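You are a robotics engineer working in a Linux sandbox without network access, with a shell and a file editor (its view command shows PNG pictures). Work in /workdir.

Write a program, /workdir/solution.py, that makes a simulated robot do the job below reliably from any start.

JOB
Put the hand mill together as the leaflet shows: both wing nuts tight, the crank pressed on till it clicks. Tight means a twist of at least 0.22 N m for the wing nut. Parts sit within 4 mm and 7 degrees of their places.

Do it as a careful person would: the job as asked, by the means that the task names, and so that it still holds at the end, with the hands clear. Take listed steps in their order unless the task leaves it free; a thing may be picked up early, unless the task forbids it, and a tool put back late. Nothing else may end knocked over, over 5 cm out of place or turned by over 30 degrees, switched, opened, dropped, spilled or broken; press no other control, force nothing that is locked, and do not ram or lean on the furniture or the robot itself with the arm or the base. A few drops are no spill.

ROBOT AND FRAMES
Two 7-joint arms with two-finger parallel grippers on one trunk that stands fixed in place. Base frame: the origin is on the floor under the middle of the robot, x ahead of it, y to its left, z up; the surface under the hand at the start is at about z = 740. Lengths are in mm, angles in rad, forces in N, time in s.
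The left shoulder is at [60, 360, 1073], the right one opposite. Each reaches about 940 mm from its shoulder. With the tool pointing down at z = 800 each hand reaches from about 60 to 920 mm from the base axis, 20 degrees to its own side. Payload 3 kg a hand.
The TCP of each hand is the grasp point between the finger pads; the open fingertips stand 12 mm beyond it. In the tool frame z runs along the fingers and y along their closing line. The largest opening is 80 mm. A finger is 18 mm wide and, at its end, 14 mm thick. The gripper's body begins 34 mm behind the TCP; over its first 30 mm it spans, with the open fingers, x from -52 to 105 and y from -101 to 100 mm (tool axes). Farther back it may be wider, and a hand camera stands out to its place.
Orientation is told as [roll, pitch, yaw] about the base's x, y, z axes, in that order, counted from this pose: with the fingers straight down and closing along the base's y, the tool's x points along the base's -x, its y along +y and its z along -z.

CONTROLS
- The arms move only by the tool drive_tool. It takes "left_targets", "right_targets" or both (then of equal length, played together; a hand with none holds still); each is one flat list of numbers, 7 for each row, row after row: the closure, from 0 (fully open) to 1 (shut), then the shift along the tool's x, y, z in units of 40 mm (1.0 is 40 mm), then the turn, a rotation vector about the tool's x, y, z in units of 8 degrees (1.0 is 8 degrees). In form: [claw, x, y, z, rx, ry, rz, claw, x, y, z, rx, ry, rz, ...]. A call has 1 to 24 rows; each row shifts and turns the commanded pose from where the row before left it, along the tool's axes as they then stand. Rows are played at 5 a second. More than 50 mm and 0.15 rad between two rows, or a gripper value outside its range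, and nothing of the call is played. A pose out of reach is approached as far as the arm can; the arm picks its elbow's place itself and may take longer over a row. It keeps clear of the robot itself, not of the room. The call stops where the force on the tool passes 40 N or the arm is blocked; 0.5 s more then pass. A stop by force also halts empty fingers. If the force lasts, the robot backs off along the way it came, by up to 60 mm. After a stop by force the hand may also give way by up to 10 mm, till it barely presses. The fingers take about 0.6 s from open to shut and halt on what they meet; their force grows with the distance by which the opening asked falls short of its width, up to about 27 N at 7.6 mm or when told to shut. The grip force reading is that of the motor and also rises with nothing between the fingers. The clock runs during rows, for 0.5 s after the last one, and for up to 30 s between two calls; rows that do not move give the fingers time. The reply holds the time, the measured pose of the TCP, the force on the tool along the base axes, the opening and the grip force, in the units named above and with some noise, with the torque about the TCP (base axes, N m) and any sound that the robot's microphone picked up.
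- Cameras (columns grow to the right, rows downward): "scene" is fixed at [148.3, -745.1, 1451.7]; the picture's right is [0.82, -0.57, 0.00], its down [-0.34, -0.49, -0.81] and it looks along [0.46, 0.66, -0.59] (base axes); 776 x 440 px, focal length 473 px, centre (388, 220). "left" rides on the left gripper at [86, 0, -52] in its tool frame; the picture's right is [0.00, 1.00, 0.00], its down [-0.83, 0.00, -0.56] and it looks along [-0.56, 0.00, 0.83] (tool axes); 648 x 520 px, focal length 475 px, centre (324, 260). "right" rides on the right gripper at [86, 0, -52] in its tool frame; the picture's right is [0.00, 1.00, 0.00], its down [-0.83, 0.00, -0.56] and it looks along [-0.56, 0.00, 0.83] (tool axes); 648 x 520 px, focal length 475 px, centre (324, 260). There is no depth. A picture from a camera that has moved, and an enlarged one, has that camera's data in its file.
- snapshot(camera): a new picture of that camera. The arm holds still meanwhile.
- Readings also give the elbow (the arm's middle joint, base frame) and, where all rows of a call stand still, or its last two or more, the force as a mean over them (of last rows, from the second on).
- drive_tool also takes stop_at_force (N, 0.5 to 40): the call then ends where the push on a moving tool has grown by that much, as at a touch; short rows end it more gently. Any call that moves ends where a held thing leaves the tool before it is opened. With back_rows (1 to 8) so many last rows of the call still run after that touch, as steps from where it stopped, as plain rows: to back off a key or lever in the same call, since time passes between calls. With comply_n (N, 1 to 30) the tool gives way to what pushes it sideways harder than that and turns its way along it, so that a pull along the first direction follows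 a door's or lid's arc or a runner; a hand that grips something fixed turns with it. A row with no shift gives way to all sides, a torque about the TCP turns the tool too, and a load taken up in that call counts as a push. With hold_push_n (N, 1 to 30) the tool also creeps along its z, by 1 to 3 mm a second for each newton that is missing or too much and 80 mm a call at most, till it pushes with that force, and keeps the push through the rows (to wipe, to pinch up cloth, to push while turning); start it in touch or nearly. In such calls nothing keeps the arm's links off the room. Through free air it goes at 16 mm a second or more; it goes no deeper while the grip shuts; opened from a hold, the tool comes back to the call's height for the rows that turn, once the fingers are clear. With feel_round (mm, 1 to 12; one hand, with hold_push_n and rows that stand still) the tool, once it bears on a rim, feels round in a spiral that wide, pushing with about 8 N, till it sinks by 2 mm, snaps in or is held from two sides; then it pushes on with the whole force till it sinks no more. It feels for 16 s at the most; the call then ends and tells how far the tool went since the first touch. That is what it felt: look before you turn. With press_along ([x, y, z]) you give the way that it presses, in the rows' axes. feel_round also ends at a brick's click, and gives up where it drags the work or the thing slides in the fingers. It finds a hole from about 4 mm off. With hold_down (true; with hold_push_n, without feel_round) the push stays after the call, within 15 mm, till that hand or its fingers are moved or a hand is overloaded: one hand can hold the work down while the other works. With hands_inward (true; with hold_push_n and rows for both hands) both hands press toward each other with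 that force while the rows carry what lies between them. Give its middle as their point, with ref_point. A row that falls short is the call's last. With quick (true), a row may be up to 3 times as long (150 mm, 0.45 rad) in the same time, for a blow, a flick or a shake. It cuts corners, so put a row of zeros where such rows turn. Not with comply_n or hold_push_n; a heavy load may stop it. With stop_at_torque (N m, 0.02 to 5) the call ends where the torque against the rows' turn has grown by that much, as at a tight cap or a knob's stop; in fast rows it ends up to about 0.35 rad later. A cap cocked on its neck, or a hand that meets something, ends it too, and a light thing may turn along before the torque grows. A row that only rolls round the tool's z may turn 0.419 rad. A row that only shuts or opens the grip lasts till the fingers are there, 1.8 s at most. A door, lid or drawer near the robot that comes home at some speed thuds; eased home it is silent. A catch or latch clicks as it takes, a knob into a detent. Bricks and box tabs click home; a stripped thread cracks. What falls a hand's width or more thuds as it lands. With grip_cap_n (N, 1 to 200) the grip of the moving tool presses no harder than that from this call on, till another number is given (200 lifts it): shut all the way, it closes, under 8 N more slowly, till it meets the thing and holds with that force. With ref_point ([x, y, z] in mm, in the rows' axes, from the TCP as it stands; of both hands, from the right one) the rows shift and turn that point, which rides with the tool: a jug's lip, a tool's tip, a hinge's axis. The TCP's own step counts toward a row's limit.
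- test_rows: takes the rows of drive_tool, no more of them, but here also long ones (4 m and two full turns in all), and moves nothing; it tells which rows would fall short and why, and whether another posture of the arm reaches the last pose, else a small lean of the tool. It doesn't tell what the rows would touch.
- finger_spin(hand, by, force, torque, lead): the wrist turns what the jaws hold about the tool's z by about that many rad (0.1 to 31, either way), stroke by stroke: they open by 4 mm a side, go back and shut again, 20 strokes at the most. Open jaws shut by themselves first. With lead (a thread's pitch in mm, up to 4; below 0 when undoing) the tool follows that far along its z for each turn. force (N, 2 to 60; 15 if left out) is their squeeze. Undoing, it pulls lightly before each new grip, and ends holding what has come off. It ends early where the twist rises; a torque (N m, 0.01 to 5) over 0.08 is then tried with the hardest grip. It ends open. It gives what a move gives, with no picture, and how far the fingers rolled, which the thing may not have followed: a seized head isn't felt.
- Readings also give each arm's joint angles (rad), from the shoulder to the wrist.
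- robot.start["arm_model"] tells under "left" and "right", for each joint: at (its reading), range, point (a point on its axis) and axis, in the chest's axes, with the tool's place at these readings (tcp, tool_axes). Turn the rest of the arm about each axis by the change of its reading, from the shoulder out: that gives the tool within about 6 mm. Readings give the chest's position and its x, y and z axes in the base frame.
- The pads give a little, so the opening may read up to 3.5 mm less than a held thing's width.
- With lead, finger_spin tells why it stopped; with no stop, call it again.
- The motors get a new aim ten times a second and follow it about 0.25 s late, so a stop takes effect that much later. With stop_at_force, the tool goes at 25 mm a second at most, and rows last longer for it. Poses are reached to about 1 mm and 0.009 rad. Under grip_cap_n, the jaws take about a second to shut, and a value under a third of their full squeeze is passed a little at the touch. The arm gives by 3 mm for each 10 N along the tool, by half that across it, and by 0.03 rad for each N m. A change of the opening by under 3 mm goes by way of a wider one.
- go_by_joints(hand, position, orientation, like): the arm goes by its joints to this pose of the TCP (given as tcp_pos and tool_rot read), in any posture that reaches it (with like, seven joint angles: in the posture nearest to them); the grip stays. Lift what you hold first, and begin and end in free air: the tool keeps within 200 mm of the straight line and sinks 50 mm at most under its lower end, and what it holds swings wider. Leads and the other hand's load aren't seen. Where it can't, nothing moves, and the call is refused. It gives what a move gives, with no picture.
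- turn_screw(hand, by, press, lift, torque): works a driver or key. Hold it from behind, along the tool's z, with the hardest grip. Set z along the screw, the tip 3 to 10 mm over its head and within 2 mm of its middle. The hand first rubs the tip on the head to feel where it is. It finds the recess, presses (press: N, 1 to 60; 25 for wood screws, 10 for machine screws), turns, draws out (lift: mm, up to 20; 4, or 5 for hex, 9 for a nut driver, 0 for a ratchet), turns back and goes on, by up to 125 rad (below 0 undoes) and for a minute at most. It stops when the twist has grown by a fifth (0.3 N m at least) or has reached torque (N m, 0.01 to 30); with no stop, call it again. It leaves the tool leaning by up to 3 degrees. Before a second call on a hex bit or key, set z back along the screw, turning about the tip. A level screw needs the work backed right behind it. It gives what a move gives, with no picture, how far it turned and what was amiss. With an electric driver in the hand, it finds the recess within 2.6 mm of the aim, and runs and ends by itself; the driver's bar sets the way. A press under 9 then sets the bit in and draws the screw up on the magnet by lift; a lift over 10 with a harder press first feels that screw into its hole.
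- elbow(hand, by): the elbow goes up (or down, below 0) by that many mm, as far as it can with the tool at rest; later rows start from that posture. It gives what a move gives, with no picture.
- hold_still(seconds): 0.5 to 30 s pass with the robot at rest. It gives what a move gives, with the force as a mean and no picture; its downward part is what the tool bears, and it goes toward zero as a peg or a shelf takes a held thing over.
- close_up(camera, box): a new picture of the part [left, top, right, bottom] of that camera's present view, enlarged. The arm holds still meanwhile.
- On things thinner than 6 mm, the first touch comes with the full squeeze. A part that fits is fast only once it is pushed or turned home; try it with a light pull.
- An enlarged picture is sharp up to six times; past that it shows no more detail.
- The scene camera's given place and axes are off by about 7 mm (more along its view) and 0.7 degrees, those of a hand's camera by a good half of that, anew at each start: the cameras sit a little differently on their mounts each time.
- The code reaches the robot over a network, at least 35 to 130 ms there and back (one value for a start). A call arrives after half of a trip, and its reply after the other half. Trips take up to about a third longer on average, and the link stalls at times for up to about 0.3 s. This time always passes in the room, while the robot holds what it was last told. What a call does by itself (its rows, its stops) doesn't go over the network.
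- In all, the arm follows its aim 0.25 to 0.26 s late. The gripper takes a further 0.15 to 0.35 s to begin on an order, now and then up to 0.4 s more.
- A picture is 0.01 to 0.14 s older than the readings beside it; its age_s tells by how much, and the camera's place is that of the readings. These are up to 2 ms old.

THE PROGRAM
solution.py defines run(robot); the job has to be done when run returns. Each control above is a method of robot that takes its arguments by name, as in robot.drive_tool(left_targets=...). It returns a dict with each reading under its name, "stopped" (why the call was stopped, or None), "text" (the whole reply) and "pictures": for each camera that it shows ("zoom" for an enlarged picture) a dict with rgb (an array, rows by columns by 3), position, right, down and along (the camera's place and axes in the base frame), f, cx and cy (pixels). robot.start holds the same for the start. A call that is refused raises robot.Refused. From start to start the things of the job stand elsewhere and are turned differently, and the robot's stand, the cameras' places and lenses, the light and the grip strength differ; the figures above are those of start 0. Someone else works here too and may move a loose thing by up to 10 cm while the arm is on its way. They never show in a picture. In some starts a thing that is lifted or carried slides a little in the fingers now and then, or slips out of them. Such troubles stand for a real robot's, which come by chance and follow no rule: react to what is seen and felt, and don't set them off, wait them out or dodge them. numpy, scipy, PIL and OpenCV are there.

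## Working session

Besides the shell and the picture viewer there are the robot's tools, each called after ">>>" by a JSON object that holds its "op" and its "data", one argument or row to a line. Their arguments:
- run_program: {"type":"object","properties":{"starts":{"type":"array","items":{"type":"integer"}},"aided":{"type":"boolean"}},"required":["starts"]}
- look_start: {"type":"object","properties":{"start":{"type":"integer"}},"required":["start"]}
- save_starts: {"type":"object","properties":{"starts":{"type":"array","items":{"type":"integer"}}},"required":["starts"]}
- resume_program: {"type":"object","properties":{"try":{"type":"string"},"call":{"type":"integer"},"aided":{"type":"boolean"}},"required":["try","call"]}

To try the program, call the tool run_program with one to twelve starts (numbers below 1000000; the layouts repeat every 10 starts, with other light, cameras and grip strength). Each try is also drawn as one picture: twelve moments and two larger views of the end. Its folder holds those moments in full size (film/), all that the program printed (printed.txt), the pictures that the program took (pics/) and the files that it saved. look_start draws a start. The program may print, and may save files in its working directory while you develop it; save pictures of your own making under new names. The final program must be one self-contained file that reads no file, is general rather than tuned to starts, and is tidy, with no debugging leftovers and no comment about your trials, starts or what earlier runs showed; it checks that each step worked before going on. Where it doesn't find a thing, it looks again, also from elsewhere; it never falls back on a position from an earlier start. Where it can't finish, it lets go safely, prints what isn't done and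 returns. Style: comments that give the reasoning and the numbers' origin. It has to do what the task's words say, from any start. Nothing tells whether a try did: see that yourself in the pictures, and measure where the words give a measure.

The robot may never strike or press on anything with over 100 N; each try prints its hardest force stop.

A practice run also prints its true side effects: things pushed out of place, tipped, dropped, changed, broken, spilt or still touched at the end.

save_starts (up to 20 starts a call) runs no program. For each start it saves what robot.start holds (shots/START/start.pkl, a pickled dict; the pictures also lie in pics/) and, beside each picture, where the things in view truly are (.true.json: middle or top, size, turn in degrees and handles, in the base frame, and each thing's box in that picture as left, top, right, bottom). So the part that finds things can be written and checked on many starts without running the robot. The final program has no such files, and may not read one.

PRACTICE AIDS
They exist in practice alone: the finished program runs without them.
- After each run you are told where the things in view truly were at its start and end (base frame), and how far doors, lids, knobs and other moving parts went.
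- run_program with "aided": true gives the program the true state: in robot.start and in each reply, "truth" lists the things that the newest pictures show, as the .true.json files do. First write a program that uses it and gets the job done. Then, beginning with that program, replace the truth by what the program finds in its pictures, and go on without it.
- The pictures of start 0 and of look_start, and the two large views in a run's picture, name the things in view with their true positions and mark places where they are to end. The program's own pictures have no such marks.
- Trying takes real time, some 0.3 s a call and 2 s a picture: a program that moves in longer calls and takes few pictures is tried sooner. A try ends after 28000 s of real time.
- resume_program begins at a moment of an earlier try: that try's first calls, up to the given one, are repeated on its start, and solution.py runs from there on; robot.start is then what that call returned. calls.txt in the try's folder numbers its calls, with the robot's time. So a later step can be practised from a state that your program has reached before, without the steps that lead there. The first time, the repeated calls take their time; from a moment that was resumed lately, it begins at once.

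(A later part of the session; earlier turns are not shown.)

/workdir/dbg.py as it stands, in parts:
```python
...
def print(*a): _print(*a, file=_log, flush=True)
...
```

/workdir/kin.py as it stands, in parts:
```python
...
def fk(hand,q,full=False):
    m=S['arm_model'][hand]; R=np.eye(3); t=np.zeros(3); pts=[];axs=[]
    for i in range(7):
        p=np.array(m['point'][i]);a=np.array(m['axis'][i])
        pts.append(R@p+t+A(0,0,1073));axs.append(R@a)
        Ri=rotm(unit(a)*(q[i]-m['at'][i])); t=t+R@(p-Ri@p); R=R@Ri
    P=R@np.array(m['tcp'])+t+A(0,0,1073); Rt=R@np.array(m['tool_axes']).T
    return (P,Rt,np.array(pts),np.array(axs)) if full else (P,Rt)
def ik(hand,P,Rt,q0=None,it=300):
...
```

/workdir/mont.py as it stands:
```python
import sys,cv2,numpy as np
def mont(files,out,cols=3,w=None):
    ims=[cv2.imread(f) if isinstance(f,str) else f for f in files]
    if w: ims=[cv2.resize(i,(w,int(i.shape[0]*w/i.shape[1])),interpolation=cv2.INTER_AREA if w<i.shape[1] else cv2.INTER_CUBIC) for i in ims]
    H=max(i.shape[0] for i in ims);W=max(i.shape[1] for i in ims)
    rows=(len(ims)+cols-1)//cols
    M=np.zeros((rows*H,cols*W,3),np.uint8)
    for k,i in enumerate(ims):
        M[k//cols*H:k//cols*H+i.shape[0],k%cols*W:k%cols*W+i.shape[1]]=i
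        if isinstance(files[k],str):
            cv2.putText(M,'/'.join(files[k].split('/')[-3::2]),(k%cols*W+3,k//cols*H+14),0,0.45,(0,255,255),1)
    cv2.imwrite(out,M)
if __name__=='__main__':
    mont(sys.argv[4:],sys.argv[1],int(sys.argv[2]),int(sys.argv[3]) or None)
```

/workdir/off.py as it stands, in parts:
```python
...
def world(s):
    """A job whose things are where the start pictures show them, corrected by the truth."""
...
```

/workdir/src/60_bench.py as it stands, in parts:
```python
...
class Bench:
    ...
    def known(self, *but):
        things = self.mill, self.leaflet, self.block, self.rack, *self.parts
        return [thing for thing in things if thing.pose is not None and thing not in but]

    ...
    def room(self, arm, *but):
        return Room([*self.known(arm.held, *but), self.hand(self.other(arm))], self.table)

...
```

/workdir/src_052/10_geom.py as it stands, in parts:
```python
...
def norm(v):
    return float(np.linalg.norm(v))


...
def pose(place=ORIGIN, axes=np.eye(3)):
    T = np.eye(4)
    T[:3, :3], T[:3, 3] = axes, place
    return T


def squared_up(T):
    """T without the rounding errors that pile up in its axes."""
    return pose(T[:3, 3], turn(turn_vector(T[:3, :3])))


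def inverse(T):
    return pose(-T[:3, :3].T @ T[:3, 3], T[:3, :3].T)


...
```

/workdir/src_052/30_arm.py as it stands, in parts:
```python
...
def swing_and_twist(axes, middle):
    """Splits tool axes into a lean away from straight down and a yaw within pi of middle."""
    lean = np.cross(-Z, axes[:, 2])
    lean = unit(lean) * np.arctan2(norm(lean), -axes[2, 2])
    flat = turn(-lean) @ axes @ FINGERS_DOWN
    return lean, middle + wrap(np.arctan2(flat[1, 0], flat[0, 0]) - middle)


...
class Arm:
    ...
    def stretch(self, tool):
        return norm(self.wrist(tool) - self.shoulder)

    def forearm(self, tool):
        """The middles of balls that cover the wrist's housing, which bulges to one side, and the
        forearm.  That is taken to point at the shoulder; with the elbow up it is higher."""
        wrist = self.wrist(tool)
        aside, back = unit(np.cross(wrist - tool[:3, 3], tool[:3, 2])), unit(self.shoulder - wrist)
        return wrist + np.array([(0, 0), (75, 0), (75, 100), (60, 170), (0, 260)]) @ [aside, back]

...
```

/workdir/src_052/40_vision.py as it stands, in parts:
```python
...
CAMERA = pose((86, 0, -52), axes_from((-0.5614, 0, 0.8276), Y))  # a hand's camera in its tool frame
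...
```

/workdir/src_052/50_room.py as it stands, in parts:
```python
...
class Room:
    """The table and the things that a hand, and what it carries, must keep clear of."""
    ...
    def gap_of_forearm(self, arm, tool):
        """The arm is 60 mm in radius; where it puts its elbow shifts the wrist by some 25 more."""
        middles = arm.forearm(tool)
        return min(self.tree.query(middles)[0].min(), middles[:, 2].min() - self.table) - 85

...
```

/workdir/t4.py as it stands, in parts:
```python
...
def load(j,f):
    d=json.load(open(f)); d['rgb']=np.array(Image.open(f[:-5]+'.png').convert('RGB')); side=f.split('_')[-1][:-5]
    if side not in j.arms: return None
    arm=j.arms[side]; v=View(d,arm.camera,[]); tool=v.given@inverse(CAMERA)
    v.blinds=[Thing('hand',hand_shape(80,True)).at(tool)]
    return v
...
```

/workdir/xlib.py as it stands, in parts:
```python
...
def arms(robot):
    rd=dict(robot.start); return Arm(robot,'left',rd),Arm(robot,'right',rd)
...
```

```bash
cd /workdir; ls runs/054_start85/pics | sed -n '1,4p;150,170p' | tr '\n' ' '; ls runs/054_start85/pics | wc -l; cat > t30.py <<'E'
from off import *
import kin
for s,n,tcp,mill in ((85,None,(770.9,91,807.7),(650,-80)),(87,None,(732.2,146.8,763.9),(650,-30)),(91,None,(730.6,169.2,788.9),(650,-130))):
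    j=world(s%10); arm=j.arms['left']
    best=[]
    for f in sorted(glob.glob(f'runs/054_start{s}/pics/*left.json')):
        d=json.load(open(f)); d=d.get('camera',d)
        T=squared_up(pose(d['position'],np.column_stack([d[k] for k in ('right','down','along')])))@inverse(CAMERA)
        if norm(T[:3,3]-tcp)<50: best.append((f,T))
    for f,T in best:
        l,y=swing_and_twist(T[:3,:3],0)
        T2=pose(tcp,T[:3,:3]); room=Room(j.known(*j.parts),740)
        print(s,f[-16:],T[:3,3],'z',T[:3,2]*100,'x',T[:3,0]*100,'gap',room.gap_of_forearm(arm,T),room.gap_of_forearm(arm,T2),'stretch',arm.stretch(T2)); print(arm.forearm(T2).round().tolist())
        q,e,m=kin.ik('left',T2[:3,3],T2[:3,:3]); P,Rt,pts,axs=kin.fk('left',q,True); print('   q',np.round(q,2).tolist(),e,m,pts.round().tolist())
E
python3 t30.py
```

```text
000_left.json 000_left.png 000_right.json 000_right.png 558_left.png 569_left.json 569_left.png 579_left.json 579_left.png 583_left.json 583_left.png 586_left.json 586_left.png 589_left.json 589_left.png 593_left.json 593_left.png 612_left.json 612_left.png 613_zoom.json 613_zoom.png 620_left.json 620_left.png 621_zoom.json 621_zoom.png 286
85 cs/735_left.json [766.54  89.77 832.2 ] z [ 59.68   0.13 -80.24] x [-80.24   0.12 -59.68] gap 27.346277721068404 20.16397469618704 stretch 590.2382111657101
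[[588.0, 139.0, 930.0], [555.0, 76.0, 905.0], [466.0, 114.0, 930.0], [410.0, 152.0, 951.0], [356.0, 236.0, 993.0]]
   q [0.84, 0.99, -0.47, 1.66, 0.49, 0.02, 0.18] 2.4616753873765237e-13 0.5967118656002736 [[60.0, 360.0, 1073.0], [60.0, 360.0, 1073.0], [237.0, 164.0, 1247.0], [292.0, 159.0, 1186.0], [578.0, 107.0, 922.0], [578.0, 107.0, 922.0], [711.0, 91.0, 888.0]]
87 s/1006_left.json [730.63 143.03 798.47] z [  -0.59    0.32 -100.  ] x [ 95.07 -31.    -0.66] gap 61.04651119486908 35.75050858680581 stretch 626.8491878992734
[[650.0, 173.0, 971.0], [627.0, 101.0, 971.0], [533.0, 131.0, 988.0], [471.0, 166.0, 999.0], [405.0, 250.0, 1014.0]]
   q [1.13, 1.53, -1.3, 1.41, 1.48, 1.31, 2.08] 147.2710619173805 0.0 [[60.0, 360.0, 1073.0], [60.0, 360.0, 1073.0], [194.0, 74.0, 1085.0], [267.0, 107.0, 1063.0], [648.0, 124.0, 971.0], [648.0, 124.0, 971.0], [733.0, 147.0, 864.0]]
87 s/1024_left.json [731.06 138.74 789.45] z [  -0.05   -0.35 -100.  ] x [ 95.6  -29.33   0.06] gap 51.83642006847239 35.94503873719839 stretch 625.4861509620847
[[648.0, 174.0, 971.0], [626.0, 102.0, 971.0], [532.0, 132.0, 987.0], [470.0, 167.0, 999.0], [404.0, 251.0, 1013.0]]
   q [1.13, 1.52, -1.29, 1.41, 1.48, 1.3, 2.08] 150.78136083668852 0.0 [[60.0, 360.0, 1073.0], [60.0, 360.0, 1073.0], [194.0, 74.0, 1088.0], [266.0, 107.0, 1065.0], [647.0, 125.0, 971.0], [647.0, 125.0, 971.0], [732.0, 147.0, 864.0]]
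87 cs/889_left.json [728.53 139.51 794.54] z [-37.66 -39.13 -83.96] x [ 59.87  58.88 -54.3 ] gap 122.90279801526407 107.00385848978812 stretch 686.788293658882
[[729.0, 248.0, 965.0], [723.0, 182.0, 998.0], [626.0, 198.0, 1014.0], [559.0, 223.0, 1018.0], [476.0, 291.0, 1006.0]]
   q [-0.01, 1.17, 0.33, 1.07, 0.17, 1.26, -2.26] 5.182742497910382e-13 0.5606261395583607 [[60.0, 360.0, 1073.0], [60.0, 360.0, 1073.0], [351.0, 363.0, 1197.0], [382.0, 336.0, 1125.0], [729.0, 243.0, 967.0], [729.0, 243.0, 967.0], [770.0, 186.0, 848.0]]
87 cs/899_left.json [728.52 139.07 799.73] z [  -0.31   -0.14 -100.  ] x [-70.68 -70.74   0.31] gap 60.18677032417466 35.99617065748238 stretch 626.0782132533833
[[649.0, 174.0, 971.0], [626.0, 102.0, 971.0], [532.0, 132.0, 988.0], [471.0, 167.0, 999.0], [404.0, 251.0, 1013.0]]
   q [0.69, 0.99, -0.48, 1.48, 0.56, 0.82, 0.79] 4.019421659760632e-13 0.7358811607548527 [[60.0, 360.0, 1073.0], [60.0, 360.0, 1073.0], [263.0, 191.0, 1246.0], [318.0, 194.0, 1185.0], [645.0, 148.0, 971.0], [645.0, 148.0, 971.0], [733.0, 147.0, 864.0]]
87 cs/962_left.json [727.56 142.94 806.36] z [ 59.03 -27.58 -75.86] x [-65.77  38.05 -65.01] gap 48.5218491374369 40.425357627570335 stretch 545.5537641833138
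[[542.0, 210.0, 866.0], [525.0, 138.0, 879.0], [437.0, 165.0, 917.0], [378.0, 199.0, 941.0], [312.0, 281.0, 964.0]]
   q [0.11, 0.93, 0.2, 1.89, -0.04, -0.36, -0.29] 2.7788645991557436e-13 0.21329359569667367 [[60.0, 360.0, 1073.0], [60.0, 360.0, 1073.0], [312.0, 333.0, 1262.0], [358.0, 311.0, 1198.0], [543.0, 213.0, 865.0], [543.0, 213.0, 865.0], [673.0, 174.0, 840.0]]
87 cs/973_left.json [740.82 149.68 795.83] z [-17.83 -18.06 -96.73] x [ 67.68  69.1  -25.38] gap 95.26705670583524 71.23769953568117 stretch 650.668700511715
[[684.0, 205.0, 976.0], [669.0, 133.0, 992.0], [573.0, 157.0, 1007.0], [509.0, 188.0, 1014.0], [435.0, 267.0, 1015.0]]
   q [0.0, 1.02, 0.35, 1.35, -0.1, 0.95, -2.07] 4.701222749231702e-13 0.7113889658018939 [[60.0, 360.0, 1073.0], [60.0, 360.0, 1073.0], [329.0, 360.0, 1239.0], [369.0, 332.0, 1173.0], [685.0, 209.0, 975.0], [685.0, 209.0, 975.0], [750.0, 165.0, 861.0]]
87 cs/976_left.json [741.85 164.22 797.18] z [-18.4  -17.41 -96.74] x [ 70.33  66.42 -25.33] gap 103.16287199624773 70.35890656794845 stretch 652.1116726100577
[[686.0, 204.0, 976.0], [670.0, 132.0, 992.0], [574.0, 156.0, 1007.0], [510.0, 187.0, 1014.0], [436.0, 266.0, 1015.0]]
   q [-0.01, 1.02, 0.36, 1.34, -0.12, 0.96, -2.1] 3.2721327411040067e-13 0.7049676337305224 [[60.0, 360.0, 1073.0], [60.0, 360.0, 1073.0], [330.0, 361.0, 1238.0], [370.0, 332.0, 1172.0], [687.0, 209.0, 975.0], [687.0, 209.0, 975.0], [751.0, 164.0, 861.0]]
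87 cs/987_left.json [738.85 159.42 775.68] z [-20.85 -14.92 -96.66] x [ 78.73  56.07 -25.64] gap 81.51504679136386 66.96320157280957 stretch 658.2709228095686
[[691.0, 199.0, 979.0], [675.0, 128.0, 993.0], [579.0, 152.0, 1008.0], [515.0, 184.0, 1015.0], [442.0, 263.0, 1016.0]]
   q [-0.02, 1.05, 0.4, 1.3, -0.18, 1.02, -2.2] 3.237945066421342e-13 0.6785832515786876 [[60.0, 360.0, 1073.0], [60.0, 360.0, 1073.0], [334.0, 365.0, 1230.0], [373.0, 334.0, 1164.0], [693.0, 207.0, 977.0], [693.0, 207.0, 977.0], [753.0, 162.0, 861.0]]
87 cs/991_left.json [729.87 143.94 797.99] z [ -0.29 -81.45 -58.02] x [ -1.07 -58.01  81.45] gap 103.64260676570677 72.52203638390984 stretch 614.3919024546567
[[646.0, 306.0, 898.0], [660.0, 263.0, 958.0], [565.0, 272.0, 986.0], [495.0, 287.0, 994.0], [398.0, 329.0, 972.0]]
   q [0.04, 0.98, 0.12, 1.49, 1.14, 0.97, 0.83] 3.102549285748625e-13 0.7439130864753374 [[60.0, 360.0, 1073.0], [60.0, 360.0, 1073.0], [323.0, 349.0, 1248.0], [368.0, 338.0, 1180.0], [667.0, 281.0, 932.0], [667.0, 281.0, 932.0], [732.0, 228.0, 822.0]]
91 cs/660_left.json [730.25 201.25 799.02] z [ -0.11  81.21 -58.35] x [-0.12 58.35 81.21] gap 6.3586431556365 -22.70720880999982 stretch 693.3070396190478
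[[652.0, 24.0, 942.0], [618.0, -15.0, 888.0], [533.0, 34.0, 907.0], [480.0, 75.0, 931.0], [430.0, 150.0, 991.0]]
   q [0.55, 1.21, -0.11, 0.97, -0.7, 1.52, -0.84] 4.4398066716541485e-13 0.5203365296679145 [[60.0, 360.0, 1073.0], [60.0, 360.0, 1073.0], [312.0, 206.0, 1185.0], [342.0, 198.0, 1109.0], [665.0, 35.0, 957.0], [665.0, 35.0, 957.0], [731.0, 88.0, 847.0]]
91 cs/677_left.json [726.54 195.87 796.4 ] z [   0.24    0.41 -100.  ] x [-95.37 -30.06  -0.35] gap 163.22559497189883 140.21586797182056 stretch 613.8232675163755
[[646.0, 193.0, 996.0], [625.0, 120.0, 995.0], [529.0, 148.0, 1008.0], [467.0, 181.0, 1017.0], [398.0, 263.0, 1028.0]]
   q [0.52, 0.86, -0.28, 1.56, 0.3, 0.76, 0.41] 2.77585719718155e-13 0.8666634420662269 [[60.0, 360.0, 1073.0], [60.0, 360.0, 1073.0], [268.0, 242.0, 1279.0], [325.0, 236.0, 1219.0], [643.0, 178.0, 996.0], [643.0, 178.0, 996.0], [730.0, 169.0, 889.0]]
```

```bash
cd /workdir; grep -n -B8 -A6 '#758\]' runs/054_start91/log.txt | cut -c1-300 | head -30; echo =====; grep -n -B25 -A6 '#1471\]' runs/054_start82/log.txt | cut -c1-260 | head -50
```

```text
158-[1001 #708] pick wing nut False 80.2 
159-[1014 #715] saw wing nut [ 642.9 -102.4  746.6] s1.22  err[-1.1  0.6  0.6] tilt115 92
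160-[1021 #722]    touch left left [-1.2 -2.1 -2.5] F [-1.1  0.3  1.3] w 41.1
161-[1024 #724] LOST wing nut [ 642.9 -102.4  746.6] [([692.0, -83.0, 747.0], 90, -41.0), ([644.0, -103.0, 746.0], 115, -102.0)]
162-Trying again: the fingers did not get hold of the wing nut.
163-[1045 #738] examine wing nut True s1.62 e0.69  [ 643.3 -102.2  746.8] tilt 115  err[-0.7  0.8  0.8] tilt115 [93, 94, 95]
164-[1045 #738] pick wing nut False 80.1 
165-[1058 #745] saw wing nut [ 642.8 -102.4  746.5] s1.24  err[-1.2  0.6  0.5] tilt115 96
166:     [1070 #758] STOP stopped in row 1 (left hand): the force on the tool passed its limit at 40 N (the readings are from after the stop); the commanded pose is now the measured one [] [ 0.5 -0.4 -0.7] [642.1 -84.  755.1] 26.8
167-[1074 #759]    shut True lean [ -0.8 -55. ] h -1.0 F [ 0.2  0.3 -0.5] 0.0 want 14.0 cost 21.9
168-[1077 #761] LOST wing nut [ 642.8 -102.4  746.5] [([711.0, -38.0, 746.0], 115, -37.0), ([653.0, -112.0, 747.0], 90, -35.0)]
169-Trying again: the fingers did not get hold of the wing nut.
170-[1095 #772] examine wing nut True s1.66 e0.65  [710.7 -37.6 746.2] tilt 116  err[-0.3  0.4  0.2] tilt115 [97, 98, 99]
171-[1095 #772] pick wing nut False 80.0 
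172-[1109 #779] saw wing nut [710.  -37.4 746.2] s1.65  err[-1.   0.6  0.2] tilt115 100
=====
287-[1962 #1328] examine bridge False s0.87  [232]
288-[1975 #1337] examine bridge True s1.23 e0.46  [616.3 340.  749.5] tilt 125  err[  6.3   4.  -11.5] tilt180 [233, 234, 235]
289-[1985 #1341] no bridge s1.14 236
290-[1985 #1341] LOST bridge [616.3 340.  749.5] [([610.0, 336.0, 761.0], 180, 41.0)]
291-[2001 #1351] examine bridge False s1.32 e0.38  [237, 238, 239]
292-[2015 #1360] examine bridge True s1.22 e0.46  [616.5 337.6 750.2] tilt 134  err[  6.5   1.6 -10.8] tilt180 [240, 241, 242]
293-[2029 #1366]    touch left left [-1.5 -0.4 -7.1] F [ 0.7 -0.2  0. ] w 35.8
294-[2032 #1368] LOST bridge [616.5 337.6 750.2] [([610.0, 336.0, 762.0], 179, 41.0)]
295-Trying again: the fingers did not get hold of the bridge.
296-[2048 #1378] examine bridge False s1.30 e0.39  [243, 244, 245]
297-[2061 #1387] examine bridge False s1.17 e0.45  [246, 247, 248]
298-[2079 #1397] examine bridge False s1.18 e0.44  [249, 250, 251]
299-[2098 #1407] examine bridge False s1.21 e0.37  [252, 253, 254]
300-[2112 #1416] examine bridge False s1.37 e0.41  [255, 256, 257]
301-[2117 #1419] examine bridge False s0.86  [258]
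302-[2130 #1428] examine bridge False s1.28 e0.44  [259, 260, 261]
303-[2135 #1431] examine bridge False s0.00  [262]
304-[2137 #1434] examine bridge False s0.00  [263]
305-[2141 #1437] examine bridge False s0.00  [264]
306-[2144 #1440] examine bridge False s0.00  [265]
307-[2154 #1446] examine bridge False s0.86  [266]
308-[2167 #1455] examine bridge True s1.30 e0.55  [613.5 343.  739.4] tilt 42  err[  3.5   7.  -21.6] tilt180 [267, 268, 269]
309-[2167 #1455] pick bridge False 79.7 
310-[2175 #1457] pick bridge False 79.7 
311-[2176 #1459] pick bridge False 80.2 
312:     [2190 #1471] STOP stopped in row 18 (left hand): the force on the tool passed its limit at 40 N (the readings are from after the stop); the commanded pose is now the measured one [] [-0.2  0.6  0. ] [606.4 353.3 752.3] 0.0
313:[2194 #1471]    touch left left [ 15.  -23.9   0.5] F [-0.2  0.6  0. ] w 0.0
314:[2194 #1471] LOST bridge [652.6 273.3 739.4] [([611.0, 325.0, 761.0], 180, 73.0)]
315-[2196 #1472] shove bridge True
316-[2196 #1472] #### UNRECOVERED the bridge had to be pushed
317-Not done: eared plate, hubbed plate, bridge, wing nut, wing nut, crank, hopper
```

```bash
cd /workdir; grep -n 'bridge' runs/054_start89/log.txt | grep -v held | cut -c1-200 | sed -n 1,40p; echo; grep -n 'bridge' runs/054_start82/log.txt | grep -v held | cut -c1-200 | tail -32
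```

```text
5:[  64 #54] survey leaflet [1068  102  873]; block [ 841 -310  750]; rack [911 413 752]; auger [590 399 758]; eared plate [912 379 787]; hubbed plate [909 453 786]; bridge [633 251 750]; wing nut [64
71:[ 447 #333] saw bridge [633.  251.6 749.8] s1.42  err[ 0.  -0.4 -0.2] tilt90 39
73:[ 455 #340] LOST bridge [633.  251.6 749.8] [([634.0, 251.0, 750.0], 90, 105.0)]
74:Trying again: the fingers did not get hold of the bridge.
129:[ 841 #594] examine bridge True s1.68 e0.70  [631.9 246.  750. ] tilt 90  err[-0.1 -0.  -0. ] tilt90 [73, 74, 75]
130:[ 849 #598] saw bridge [631.6 245.7 750. ] s1.43  err[-0.4 -0.3 -0. ] tilt90 76
131:[ 860 #606] pick bridge True 19.2 0
132:[ 860 #606] #### bridge in mounting grip after 32 s
133:[ 860 #609] LET SLIP bridge [579.8, 209.7, 806.9]
134:[ 865 #610] LOST bridge [634.  233.6 842. ] [([640.0, 234.0, 750.0], 90, 90.0)]
136:[ 880 #620] examine bridge True s1.69 e0.66  [640.4 233.7 749.9] tilt 90  err[ 0.4 -0.3 -0.1] tilt90 [77, 78, 79]
137:[ 888 #624] saw bridge [640.1 233.8 749.9] s1.46  err[ 0.1 -0.2 -0.1] tilt90 80
139:[ 898 #633] LOST bridge [640.1 233.8 749.9] [([640.0, 234.0, 750.0], 90, 90.0)]
140:Trying again: the fingers did not get hold of the bridge.
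141:[ 911 #643] examine bridge True s1.68 e0.67  [640.3 233.8 749.9] tilt 91  err[ 0.3 -0.2 -0.1] tilt90 [81, 82, 83]
143:[ 927 #652] LOST bridge [640.3 233.8 749.9] [([640.0, 234.0, 750.0], 90, 90.0)]
144:Trying again: the fingers did not get hold of the bridge.
145:[ 944 #666] examine bridge True s1.67 e0.67  [639.9 233.9 750.4] tilt 92  err[-0.1 -0.1  0.4] tilt90 [84, 85, 86]
147:[ 958 #674] LOST bridge [639.9 233.9 750.4] [([640.0, 234.0, 750.0], 90, 90.0)]
148:Trying again: the fingers did not get hold of the bridge.
149:[ 972 #684] examine bridge True s1.68 e0.68  [640.2 233.7 750.2] tilt 91  err[ 0.2 -0.3  0.2] tilt90 [87, 88, 89]
150:[ 994 #698] pick bridge True 18.9 3
151:[ 994 #698] #### bridge in mounting grip after 129 s
152:[ 994 #701] LET SLIP bridge [707.7, 176.8, 867.8]
153:[1000 #702] LOST bridge [646.  183.5 901.8] [([657.0, 167.0, 761.0], 0, -84.0)]
155:[1014 #712] examine bridge False s1.30 e0.43  [90, 91, 92]
156:[1029 #721] examine bridge False s1.40 e0.42  [93, 94, 95]
157:[1035 #724] examine bridge False s0.79  [96]
158:[1053 #734] examine bridge False s1.30 e0.42  [97, 98, 99]
159:[1066 #743] examine bridge False s1.31 e0.45  [100, 101, 102]
160:[1081 #752] examine bridge False s1.29 e0.42  [103, 104, 105]
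161:[1095 #761] examine bridge False s1.34 e0.45  [106, 107, 108]
162:[1110 #770] examine bridge False s1.30 e0.43  [109, 110, 111]
163:[1116 #773] examine bridge False s0.00  [112]
164:[1121 #776] examine bridge False s0.00  [113]
165:[1124 #779] examine bridge False s0.00  [114]
166:[1139 #791] examine bridge False s1.13  [115]
167:[1144 #794] examine bridge False s0.00  [116]
168:[1158 #803] examine bridge True s1.17 e0.47  [656.2 171.1 789.4] tilt 159  err[-0.8  4.1 28.4] tilt0 [117, 118, 119]
169:[1158 #803] pick bridge False 79.8 

283:[1909 #1297] examine bridge False s1.20 e0.42  [222, 223, 224]
284:[1925 #1306] examine bridge False s1.14  [225]
285:[1943 #1316] examine bridge False s1.28 e0.39  [226, 227, 228]
286:[1957 #1325] examine bridge False s1.35 e0.40  [229, 230, 231]
287:[1962 #1328] examine bridge False s0.87  [232]
288:[1975 #1337] examine bridge True s1.23 e0.46  [616.3 340.  749.5] tilt 125  err[  6.3   4.  -11.5] tilt180 [233, 234, 235]
289:[1985 #1341] no bridge s1.14 236
290:[1985 #1341] LOST bridge [616.3 340.  749.5] [([610.0, 336.0, 761.0], 180, 41.0)]
291:[2001 #1351] examine bridge False s1.32 e0.38  [237, 238, 239]
292:[2015 #1360] examine bridge True s1.22 e0.46  [616.5 337.6 750.2] tilt 134  err[  6.5   1.6 -10.8] tilt180 [240, 241, 242]
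294:[2032 #1368] LOST bridge [616.5 337.6 750.2] [([610.0, 336.0, 762.0], 179, 41.0)]
295:Trying again: the fingers did not get hold of the bridge.
296:[2048 #1378] examine bridge False s1.30 e0.39  [243, 244, 245]
297:[2061 #1387] examine bridge False s1.17 e0.45  [246, 247, 248]
298:[2079 #1397] examine bridge False s1.18 e0.44  [249, 250, 251]
299:[2098 #1407] examine bridge False s1.21 e0.37  [252, 253, 254]
300:[2112 #1416] examine bridge False s1.37 e0.41  [255, 256, 257]
301:[2117 #1419] examine bridge False s0.86  [258]
302:[2130 #1428] examine bridge False s1.28 e0.44  [259, 260, 261]
303:[2135 #1431] examine bridge False s0.00  [262]
304:[2137 #1434] examine bridge False s0.00  [263]
305:[2141 #1437] examine bridge False s0.00  [264]
306:[2144 #1440] examine bridge False s0.00  [265]
307:[2154 #1446] examine bridge False s0.86  [266]
308:[2167 #1455] examine bridge True s1.30 e0.55  [613.5 343.  739.4] tilt 42  err[  3.5   7.  -21.6] tilt180 [267, 268, 269]
309:[2167 #1455] pick bridge False 79.7 
310:[2175 #1457] pick bridge False 79.7 
311:[2176 #1459] pick bridge False 80.2 
314:[2194 #1471] LOST bridge [652.6 273.3 739.4] [([611.0, 325.0, 761.0], 180, 73.0)]
315:[2196 #1472] shove bridge True
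316:[2196 #1472] #### UNRECOVERED the bridge had to be pushed
317:Not done: eared plate, hubbed plate, bridge, wing nut, wing nut, crank, hopper
```

```bash
cd /workdir; sed -n 58,76p runs/054_start89/log.txt | cut -c1-250; echo ...; sed -n 122,150p runs/054_start89/log.txt | cut -c1-220; cd runs; python3 ../mont.py ../m.jpg 3 520 054_start89/d080* 054_start89/d090* 054_start89/d091* 054_start82/d233* 054_start82/d234* 054_start82/d235*
```

```text
[ 385 #295] pushed eared plate [0.5 0.  0. ]
[ 385 #297]  inspect eared plate e0.82  [0.2 1.2 1.6]  err[-0.4 -0.8 -0.1] tilt90 [33, 34]
[ 385 #297] == DONE eared plate real 619
[ 394 #303] saw hubbed plate [909.6 452.7 786.1] s1.70  err[-0.4 -0.3  0.1] tilt90 35
[ 404 #311] pick hubbed plate True 6.8 0
[ 404 #311] #### hubbed plate in mounting grip after 14 s
     [ 404 #314] STOP None ['heard: thud'] [ 0.6 -0.1 -0.3] [638.2 122.9 942.9] 19.1
[ 404 #314] LET SLIP hubbed plate [638.7, 122.9, 942.4]
[ 416 #315] LOST hubbed plate [623.6 133.1 939.4] [([648.0, 203.0, 754.0], 180, 91.0)]
dev: dev drop
[ 432 #325] examine hubbed plate True s1.60 e0.81  [647.2 203.1 753.6] tilt 180  err[-0.8  0.1 -0.4] tilt180 [36, 37, 38]
[ 432 #325] pick hubbed plate False 79.6 
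[ 440 #327] pick hubbed plate False 79.6 
[ 447 #333] saw bridge [633.  251.6 749.8] s1.42  err[ 0.  -0.4 -0.2] tilt90 39
[ 452 #338]    touch left left [  3.2 -10.  -18.4] F [0.6 0.1 0.5] w 39.5
[ 455 #340] LOST bridge [633.  251.6 749.8] [([634.0, 251.0, 750.0], 90, 105.0)]
Trying again: the fingers did not get hold of the bridge.
[ 455 #340] pick hubbed plate False 39.5 
[ 462 #346] saw hubbed plate [647.5 203.5 753.8] s1.65  err[-0.5  0.5 -0.2] tilt180 40
...
Trying again: the fingers did not get hold of the hubbed plate.
[ 786 #558] examine hubbed plate True s1.62 e0.79  [647.3 203.  753.7] tilt 180  err[-0.7  0.  -0.3] tilt180 [69, 70, 71]
[ 786 #558] pick hubbed plate False 79.7 
[ 799 #565] saw hubbed plate [646.8 203.4 753.7] s1.63  err[-1.2  0.4 -0.3] tilt180 72
[ 818 #579]    touch left left [ 12.5  -6.1 -24. ] F [-0.5 -1.1  0.4] w 45.8
[ 820 #581] LOST hubbed plate [660.5 198.4 757.4] [([650.0, 199.0, 754.0], 180, 90.0)]
[ 820 #581] #### UNRECOVERED the fingers did not get hold of the hubbed plate
[ 841 #594] examine bridge True s1.68 e0.70  [631.9 246.  750. ] tilt 90  err[-0.1 -0.  -0. ] tilt90 [73, 74, 75]
[ 849 #598] saw bridge [631.6 245.7 750. ] s1.43  err[-0.4 -0.3 -0. ] tilt90 76
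[ 860 #606] pick bridge True 19.2 0
[ 860 #606] #### bridge in mounting grip after 32 s
[ 860 #609] LET SLIP bridge [579.8, 209.7, 806.9]
[ 865 #610] LOST bridge [634.  233.6 842. ] [([640.0, 234.0, 750.0], 90, 90.0)]
dev: dev drop
[ 880 #620] examine bridge True s1.69 e0.66  [640.4 233.7 749.9] tilt 90  err[ 0.4 -0.3 -0.1] tilt90 [77, 78, 79]
[ 888 #624] saw bridge [640.1 233.8 749.9] s1.46  err[ 0.1 -0.2 -0.1] tilt90 80
[ 896 #631]    touch left left [-0.7 -0.2 -6.7] F [-1.  -0.2  1.7] w 39.8
[ 898 #633] LOST bridge [640.1 233.8 749.9] [([640.0, 234.0, 750.0], 90, 90.0)]
Trying again: the fingers did not get hold of the bridge.
[ 911 #643] examine bridge True s1.68 e0.67  [640.3 233.8 749.9] tilt 91  err[ 0.3 -0.2 -0.1] tilt90 [81, 82, 83]
[ 925 #650]    touch left left [-0.4 -1.3 -3.8] F [-0.1  0.9 -0.1] w 40.0
[ 927 #652] LOST bridge [640.3 233.8 749.9] [([640.0, 234.0, 750.0], 90, 90.0)]
Trying again: the fingers did not get hold of the bridge.
[ 944 #666] examine bridge True s1.67 e0.67  [639.9 233.9 750.4] tilt 92  err[-0.1 -0.1  0.4] tilt90 [84, 85, 86]
[ 956 #672]    touch left left [-0.8 -2.  -4.2] F [0.9 1.1 1.7] w 39.8
[ 958 #674] LOST bridge [639.9 233.9 750.4] [([640.0, 234.0, 750.0], 90, 90.0)]
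Trying again: the fingers did not get hold of the bridge.
[ 972 #684] examine bridge True s1.68 e0.68  [640.2 233.7 750.2] tilt 91  err[ 0.2 -0.3  0.2] tilt90 [87, 88, 89]
[ 994 #698] pick bridge True 18.9 3
```

View /workdir/m.jpg

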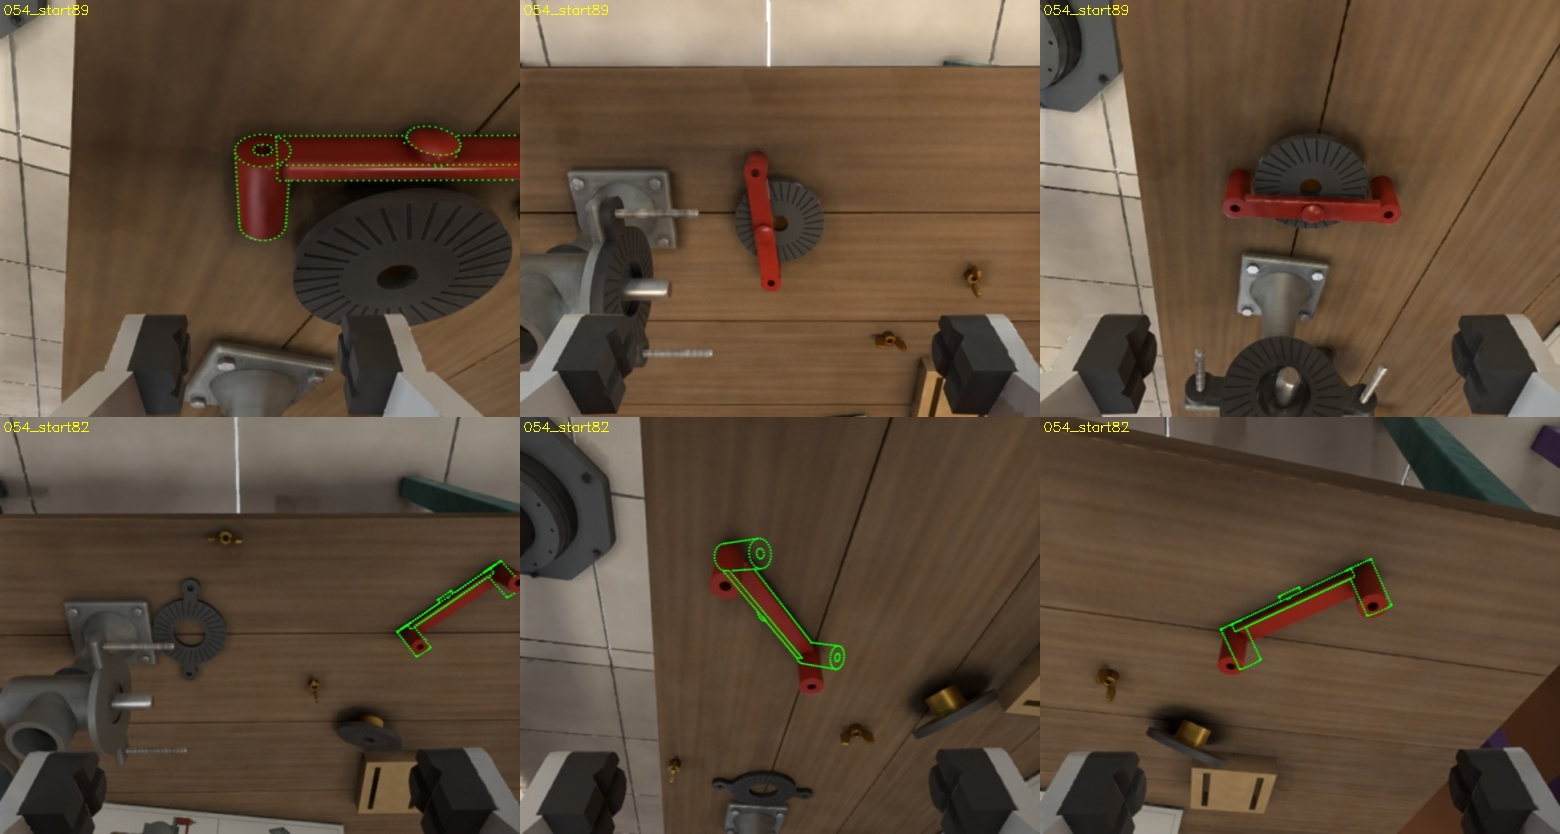

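```bash
cd /workdir; for s in 80 81 88; do echo "=== $s"; grep -n -A200 'LET SLIP hopper' runs/054_start$s/log.txt | grep -v 'examine hopper False s0.00' | cut -c1-235 | head -42; done
```

```text
=== 80
56:[ 359 #269] LET SLIP hopper [650.5, -242.9, 1037.3]
57-[ 368 #270] LOST hopper [ 650.9 -191.4 1031.2] [([632.0, -640.0, 792.0], 169, -174.0)]
58-dev: dev drop
59-[ 371 #274] examine hopper False s0.68  [27]
60-[ 376 #277] examine hopper False s0.86  [28]
61-[ 398 #288] examine hopper True s1.36 e0.59  [ 632.4 -640.8  790.7] tilt 169  err[ 0.4 -0.8 -1.3] tilt169 [29, 30, 31]
62-[ 398 #288] pick hopper False 79.6 
63-[ 407 #294] saw hopper [ 633.4 -640.   790.3] s1.18  err[ 1.4 -0.  -1.7] tilt169 32
64-[ 421 #307] pick hopper True 33.5 5
65-[ 421 #308]  held hopper e0.79  slide [ 1.1 -1.8  0.1] [12.4 -7.1  4.8] rel [-12.3 -58.3 452.9] [-2713.5  -218.7 -1243.4]  err[1.3 0.6 0.3] tilt169 [33]
66-[ 430 #311]  held hopper e0.79  slide [ 0.9 -3.6  0.5] [14.5 -5.1  5. ] rel [-71.4 -94.6 312.4] [-1298.1  -659.7  -527.7]  err[-1.2 -1.7  1.2] tilt79 [34]
67-[ 436 #315]    touch right left [ 0.6  1.  -2.4] F [ 1.5 -0.4 -0.4] w 33.5
68-[ 439 #317] put down
69-[ 445 #321] no hopper s0.85 35
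70-[ 445 #321] LOST hopper [ 607.8 -464.   773.5] [([628.0, -471.0, 772.0], 65, 111.0)]
71-[ 460 #331] examine hopper True s1.56 e0.55  [ 628.5 -471.7  772.3] tilt 64  err[ 0.5 -0.7  0.3] tilt65 [36, 37, 38]
72-[ 460 #331] pick hopper False 80.1 
73-[ 470 #337] saw hopper [ 629.  -471.3  772.2] s1.24  err[ 1.  -0.3  0.2] tilt65 39
74-[ 483 #349] pick hopper True 32.8 2
75-[ 483 #350]  held hopper e0.76 e0.77  slide [ 1.7 -1.5  3.6] [ 30.  -18.7  31.2] rel [ -68.4 -131.6  318.2] [-1000.3  -972.2  -570.6]  err[-2.5 -1.5  3. ] tilt65 [40]
76-[ 491 #353]  held hopper e0.78  slide [-0.1 -0.9  2.5] [-17.9  -7.1  -0.6] rel [ -24.  -115.9  316. ] [-1166.    407.2   244.5]  err[ 0.2 -1.2  1.6] tilt67 [41]
77-[ 498 #359]    touch right left [-0.5 -0.5 -4.3] F [ 0.7  0.3 -0.3] w 32.8
78-[ 500 #361] put down
79-[ 509 #366] saw hopper [ 609.7 -458.7  772.6] s1.47  err[-0.3  1.3  0.6] tilt65 42
80-[ 523 #377] pick hopper True 5.0 0
81-[ 523 #377] #### hopper in mounting grip after 155 s
82:[ 528 #381] LET SLIP hopper [648.0, -231.6, 1036.4]
83-     [ 528 #382] STOP None ['heard: thud'] [-0.5  0.1 -1.1] [ 647.6 -231.7 1076.9] 16.8
84-[ 533 #382] LOST hopper [ 648.2 -179.7 1032.4] [([923.0, -79.0, 807.0], 123, -129.0)]
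85-dev: dev drop
86-[ 544 #392] examine hopper True s1.46 e0.57  [876.9   1.6 775. ] tilt 180  err[ 5.9  0.6 -7. ] tilt180 [43, 44, 45]
87-[ 544 #392] pick hopper False 80.0 
88-[ 548 #394] pick hopper False 80.0 
89-[ 557 #400] saw bridge [682.9  25.  750.3] s1.49  err[-1.1 -1.   0.3] tilt90 46
90-[ 570 #411] pick bridge True 19.4 0
91-[ 570 #412]  held bridge e0.86  slide [-0.9  1.6 -0.3] [47.5  7.2 -0.2] rel [  29.   135.2 -107.3] [   4.8   11.2 -230.2]  err[-1.1  0.1  1.2] tilt90 [47]
92-[ 573 #415]  held bridge e0.86  slide [-0.8  1.9  0.2] [48.3  4.7  0.6] rel [ -4.7 142.6 -93.3] [ -40.9    2.2 -228.7]  err[-0.8  0.4  1.3] tilt92 [48]
93-[ 580 #419] put down
94-Trying again: the bridge lay too close to the hopper.
95-[ 580 #419] pick hopper False 80.0 
96-[ 583 #421] pick hopper False 80.0 
97-      reach: left hand would fall short: (row 17: joint 2, 7 at its end (1 is at the shoulder); short by 9.0 mm and 0.017 r
=== 81
103:[ 662 #470] LET SLIP hopper [607.1, -665.8, 1022.2]
104-[ 668 #471] LOST hopper [ 572.5 -649.4  987.3] [([399.0, -637.0, 33.0], 64, -72.0)]
105-dev: dev drop
106-[ 675 #475] examine hopper False s0.54  [50]
107-[ 680 #478] examine hopper False s0.82  [51]
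108-[ 688 #482] examine hopper False s0.87  [52]
109-[ 698 #486] examine hopper False s0.71  [53]
110-[ 706 #490] examine hopper False s0.60  [54]
112-[ 712 #496] examine hopper False s0.67  [56]
113-[ 715 #499] examine hopper False s0.63  [57]
114-[ 719 #502] examine hopper False s0.65  [58]
116-[ 725 #508] examine hopper False s0.64  [60]
117-[ 738 #514] examine hopper False s0.67  [61]
118-[ 742 #517] examine hopper False s0.63  [62]
120-[ 749 #523] examine hopper False s0.63  [64]
121-[ 753 #526] examine hopper False s0.65  [65]
122-[ 768 #535] examine hopper False s1.01  [66]
123-[ 775 #538] examine hopper False s0.99  [67]
124-Trying again: the hopper is not to be seen.
125-[ 782 #544] examine hopper False s0.53  [68]
126-[ 787 #547] examine hopper False s0.79  [69]
127-[ 795 #551] examine hopper False s0.81  [70]
128-[ 805 #555] examine hopper False s0.74  [71]
129-[ 813 #559] examine hopper False s0.60  [72]
131-[ 821 #565] examine hopper False s0.66  [74]
132-[ 824 #568] examine hopper False s0.73  [75]
133-[ 828 #571] examine hopper False s0.66  [76]
135-[ 834 #577] examine hopper False s0.61  [78]
136-[ 846 #583] examine hopper False s0.61  [79]
137-[ 850 #586] examine hopper False s0.67  [80]
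139-[ 857 #592] examine hopper False s0.60  [82]
140-[ 861 #595] examine hopper False s0.63  [83]
141-[ 874 #604] examine hopper False s1.06  [84]
142-[ 880 #607] examine hopper False s1.02  [85]
143-[ 885 #609] #### UNRECOVERED the hopper is not to be seen
144-[ 892 #615] saw eared plate [910.7 179.1 787.4] s1.72  err[0.7 1.1 0.4] tilt90 86
145-[ 904 #623] pick eared plate True 6.7 0
146-[ 904 #623] #### eared plate in mounting grip after 18 s
147-     [ 904 #626] STOP None ['heard: thud'] [-0.3  0.3  0.3] [746.8  70.7 922.6] 19.1
148-[ 904 #626] LET SLIP eared plate [746.8, 71.0, 922.5]
149-[ 912 #627] LOST eared plate [730.5  71.5 920.7] [([723.0, 149.0, 743.0], 180, 108.0)]
150-dev: dev drop
=== 88
63:[ 418 #300] LET SLIP hopper [649.8, -179.9, 1035.5]
64-     [ 418 #301] STOP None ['heard: thud'] [0.3 0.2 0.4] [ 649.4 -180.2 1075.8] 14.7
65-[ 422 #301] LOST hopper [ 649.4 -128.3 1030.5] [([206.0, -205.0, 63.0], 149, 133.0)]
66-dev: dev drop
67-[ 425 #305] examine hopper False s0.67  [30]
68-[ 430 #308] examine hopper False s0.79  [31]
69-[ 438 #312] examine hopper False s0.79  [32]
70-[ 448 #316] examine hopper False s0.69  [33]
71-[ 456 #320] examine hopper False s0.67  [34]
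73-[ 464 #326] examine hopper False s0.69  [36]
74-[ 470 #329] examine hopper False s0.68  [37]
75-[ 476 #332] examine hopper False s0.69  [38]
76-[ 480 #335] examine hopper False s0.60  [39]
77-[ 483 #338] examine hopper False s0.56  [40]
78-[ 492 #344] examine hopper False s0.65  [41]
79-[ 497 #347] examine hopper False s0.79  [42]
80-[ 504 #350] examine hopper False s0.74  [43]
81-[ 508 #353] examine hopper False s0.68  [44]
83-[ 514 #359] examine hopper False s0.68  [46]
84-[ 518 #362] examine hopper False s0.68  [47]
85-[ 522 #365] examine hopper False s0.69  [48]
86-[ 526 #368] examine hopper False s0.69  [49]
87-Trying again: the hopper is not to be seen.
88-[ 533 #374] examine hopper False s0.63  [50]
89-[ 538 #377] examine hopper False s0.76  [51]
90-[ 547 #381] examine hopper False s0.78  [52]
91-[ 558 #385] examine hopper False s0.67  [53]
92-[ 566 #389] examine hopper False s0.66  [54]
94-[ 572 #395] examine hopper False s0.69  [56]
95-[ 577 #398] examine hopper False s0.66  [57]
96-[ 583 #401] examine hopper False s0.68  [58]
97-[ 586 #404] examine hopper False s0.61  [59]
98-[ 591 #407] examine hopper False s0.49  [60]
99-[ 599 #413] examine hopper False s0.67  [61]
100-[ 604 #416] examine hopper False s0.79  [62]
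101-[ 612 #419] examine hopper False s0.73  [63]
102-[ 616 #422] examine hopper False s0.69  [64]
104-[ 622 #428] examine hopper False s0.66  [66]
105-[ 626 #431] examine hopper False s0.70  [67]
106-[ 630 #434] examine hopper False s0.69  [68]
107-[ 634 #437] examine hopper False s0.71  [69]
108-[ 638 #439] #### UNRECOVERED the hopper is not to be seen
```

```bash
cd /workdir; sed -n 95,150p runs/054_start80/log.txt | cut -c1-200; echo; sed -n 52,103p runs/054_start81/log.txt | cut -c1-180
```

```text
[ 580 #419] pick hopper False 80.0 
[ 583 #421] pick hopper False 80.0 
      reach: left hand would fall short: (row 17: joint 2, 7 at its end (1 is at the shoulder); short by 9.0 mm and 0.017 r
[ 598 #432] saw hopper [872.    0.7 775.8] s1.56  err[ 1.  -0.3 -6.2] tilt180 49
[ 609 #442] LOST hopper [872.    0.7 775.8] [([871.0, 1.0, 782.0], 180, -165.0)]
Trying again: the fingers did not get hold of the hopper.
[ 636 #458] examine hopper True s1.47 e0.58  [875.5   2.4 776.4] tilt 180  err[ 4.5  1.4 -5.6] tilt180 [50, 51, 52]
[ 636 #458] pick hopper False 80.0 
[ 641 #460] pick hopper False 80.0 
      reach: left hand would fall short: (row 17: joint 2, 7 at its end (1 is at the shoulder); short by 7.0 mm and 0.017 r
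[ 657 #470] saw hopper [871.9   0.9 776.7] s1.56  err[ 0.9 -0.1 -5.3] tilt180 53
[ 668 #478] pick hopper True 33.7 5
[ 668 #479]  held hopper e0.79 e0.81  slide [-0.4  1.9  2.1] [ 2.1  3.2 -4.4] rel [ 204.6  -82.8 -192.1] [ 2841.5   -13.4 -1337.9]  err[-0.6  0.1 -5.4] tilt179 [54]
Trying again: there is no place to put the hopper down.
[ 668 #479] pick hopper False 80.0 
[ 710 #483] pick hopper False 80.0 
Trying again: there is no place to put the hopper down.
Trying again: there is no place to put the hopper down.
[ 711 #485] pick hopper False 80.0 
[ 742 #487] pick hopper False 80.0 
Trying again: there is no place to put the hopper down.
Trying again: there is no place to put the hopper down.
[ 743 #489] pick hopper False 80.0 
[ 774 #491] pick hopper False 80.0 
Trying again: there is no place to put the hopper down.
Trying again: there is no place to put the hopper down.
[ 774 #493] pick hopper False 80.0 
[ 805 #495] pick hopper False 80.0 
[ 806 #497] #### UNRECOVERED there is no place to put the hopper down
Trying again: there is no place to put the hopper down.
Trying again: there is no place to put the hopper down.
Trying again: there is no place to put the hopper down.
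Trying again: there is no place to put the hopper down.
Trying again: there is no place to put the hopper down.
Trying again: there is no place to put the hopper down.
Trying again: there is no place to put the hopper down.
Trying again: there is no place to put the hopper down.
Trying again: there is no place to put the hopper down.
[ 837 #499] #### UNRECOVERED there is no place to put the hopper down
     [ 912 #505] STOP None ['heard: thud'] [ 0.3  0.9 -0.2] [560.8 521.4 819.8] 50.3
Not done: eared plate, hubbed plate, bridge, wing nut, wing nut, crank, hopper

[ 340 #250] pick crank False 79.9 
[ 345 #252] pick crank False 79.9 
[ 354 #258] saw hopper [ 777.2 -390.5  782.8] s1.56  err[ 1.2 -0.5  0.8] tilt0 27
[ 370 #272] LOST hopper [ 776.4 -390.   803.7] [([771.0, -370.0, 782.0], 42, 121.0)]
Trying again: the hopper slipped out of the fingers.
[ 370 #272] pick crank False 0.0 
     [ 370 #274] STOP stopped in row 1 (right hand): the held thing left the tool; the commanded pose is now the measured one [] [0.1 0.4 0.1] [ 559.2  519.5 1080.8] 0.0
Trying again: the left arm was stopped on its way.
[ 375 #278] pick crank False 0.0 
[ 385 #285] saw crank [ 713.7 -249.5  752.7] s1.41  err[ 0.7 -1.5  0.7] tilt90 28
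[ 401 #298] pick crank True 9.0 24
[ 401 #299]  held crank e0.85  slide [-0.1 -0.4  2. ] [ 6.1 25.5 -0.1] rel [   0.4   14.  -101.5] [ -39.4   36.3 2520.1]  err[-0.2 -0.6  1.2] tilt89 [29]
[ 407 #302]  held crank e0.86  slide [-1.5  0.1 -0. ] [-18.2  -1.2   7.6] rel [-42.6 127.  -95.8] [-10.  -19.8 172.1]  err[ 1.5  0.3 -1.2] tilt90 [30]
[ 414 #307]    touch right left [ 1.3  0.5 -0.8] F [ 0.  -0.6  0.4] w 9.0
[ 417 #309] put down
[ 421 #313] saw crank [ 647.5 -420.7  752.8] s1.23  err[ 0.5 -0.7  0.8] tilt90 31
[ 438 #327] pick crank True 23.6 0
[ 438 #327] #### crank in mounting grip after 114 s
[ 439 #330]  held crank e0.85  slide [ 0.2 -0.6  1.4] [-16.1   4.2   4.7] rel [-39.5 128.  -91.6] [ -2.2  11.6 151.6]  err[ 0.5 -0.9  1. ] tilt90 [32]
[ 447 #337]    touch right left [-0.2  0.3 -1.8] F [ 0.2  1.  -1. ] w 23.6
[ 450 #339] put down
[ 470 #351] examine hopper True s1.48 e0.57  [ 851.4 -438.6  771.7] tilt 64  err[ 1.4  0.4 -0.3] tilt65 [33, 34, 35]
[ 470 #351] pick hopper False 79.6 
[ 474 #353] pick hopper False 79.6 
[ 476 #355] pick hopper False 0.0 
[ 494 #365] LOST hopper [ 881.  -422.2  771.7] [([865.0, -438.0, 772.0], 65, -104.0)]
[ 496 #366] shove hopper True
Trying again: the hopper had to be pushed.
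[ 512 #377] examine hopper True s1.51 e0.57  [ 866.4 -439.2  769.7] tilt 65  err[ 1.4 -1.2 -2.3] tilt65 [36, 37, 38]
[ 512 #377] pick hopper False 79.8 
[ 517 #379] pick hopper False 79.8 
[ 519 #381] pick hopper False 0.0 
[ 541 #394] LOST hopper [ 894.5 -423.   769.7] [([879.0, -437.0, 772.0], 65, -110.0)]
[ 543 #395] shove hopper True
Trying again: the hopper had to be pushed.
[ 567 #410] examine hopper True s1.53 e0.56  [ 880.4 -438.1  770.6] tilt 65  err[ 1.4 -1.1 -1.4] tilt65 [39, 40, 41]
[ 567 #410] pick hopper False 79.7 
[ 581 #417] saw hopper [ 879.3 -437.9  770.7] s1.30  err[ 0.3 -0.9 -1.3] tilt65 42
[ 590 #424]    touch right left [ 1.9 -1.3  0.7] F [-0.2 -1.5 -0.9] w 49.7
[ 596 #427] pick hopper True 33.5 4
[ 596 #428]  held hopper e0.78 e0.79  slide [0.2 6.  2.3] [ 5.8 10.2  0.5] rel [ 182.8 -131.   245.4] [ -876.2 -1729.9  -965.2]  err[ 1.9 -0.7  3.4] tilt65 [43]
[ 605 #431]  held hopper e0.79  slide [-0.6  5.4  3. ] [-237.5   18.2    7.3] rel [  11.8 -112.5  404.4] [-120.8 2173.7 1801.4]  err[ 0.6 -2.3  2.3] tilt79 [44]
[ 609 #435]    touch right left [  0.2  -1.2 -21.7] F [-0.5 -0.5 -0.9] w 32.4
[ 612 #437] put down
[ 621 #442] no hopper s0.46 45
[ 621 #442] LOST hopper [ 648.8 -620.7  772.1] [([616.0, -607.0, 773.0], 64, 159.0)]
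[ 638 #452] examine hopper True s1.60 e0.63  [ 615.7 -607.7  772.8] tilt 64  err[-0.3 -0.7 -0.2] tilt64 [46, 47, 48]
[ 648 #456] saw hopper [ 614.3 -608.5  773. ] s1.18  err[-1.7 -1.5 -0. ] tilt64 49
[ 662 #467] pick hopper True 2.1 0
[ 662 #467] #### hopper in mounting grip after 207 s
     [ 662 #470] STOP None ['heard: thud, thud'] [-0.2  1.  -0.9] [ 607.  -665.7 1022.5] 14.2
[ 662 #470] LET SLIP hopper [607.1, -665.8, 1022.2]
```

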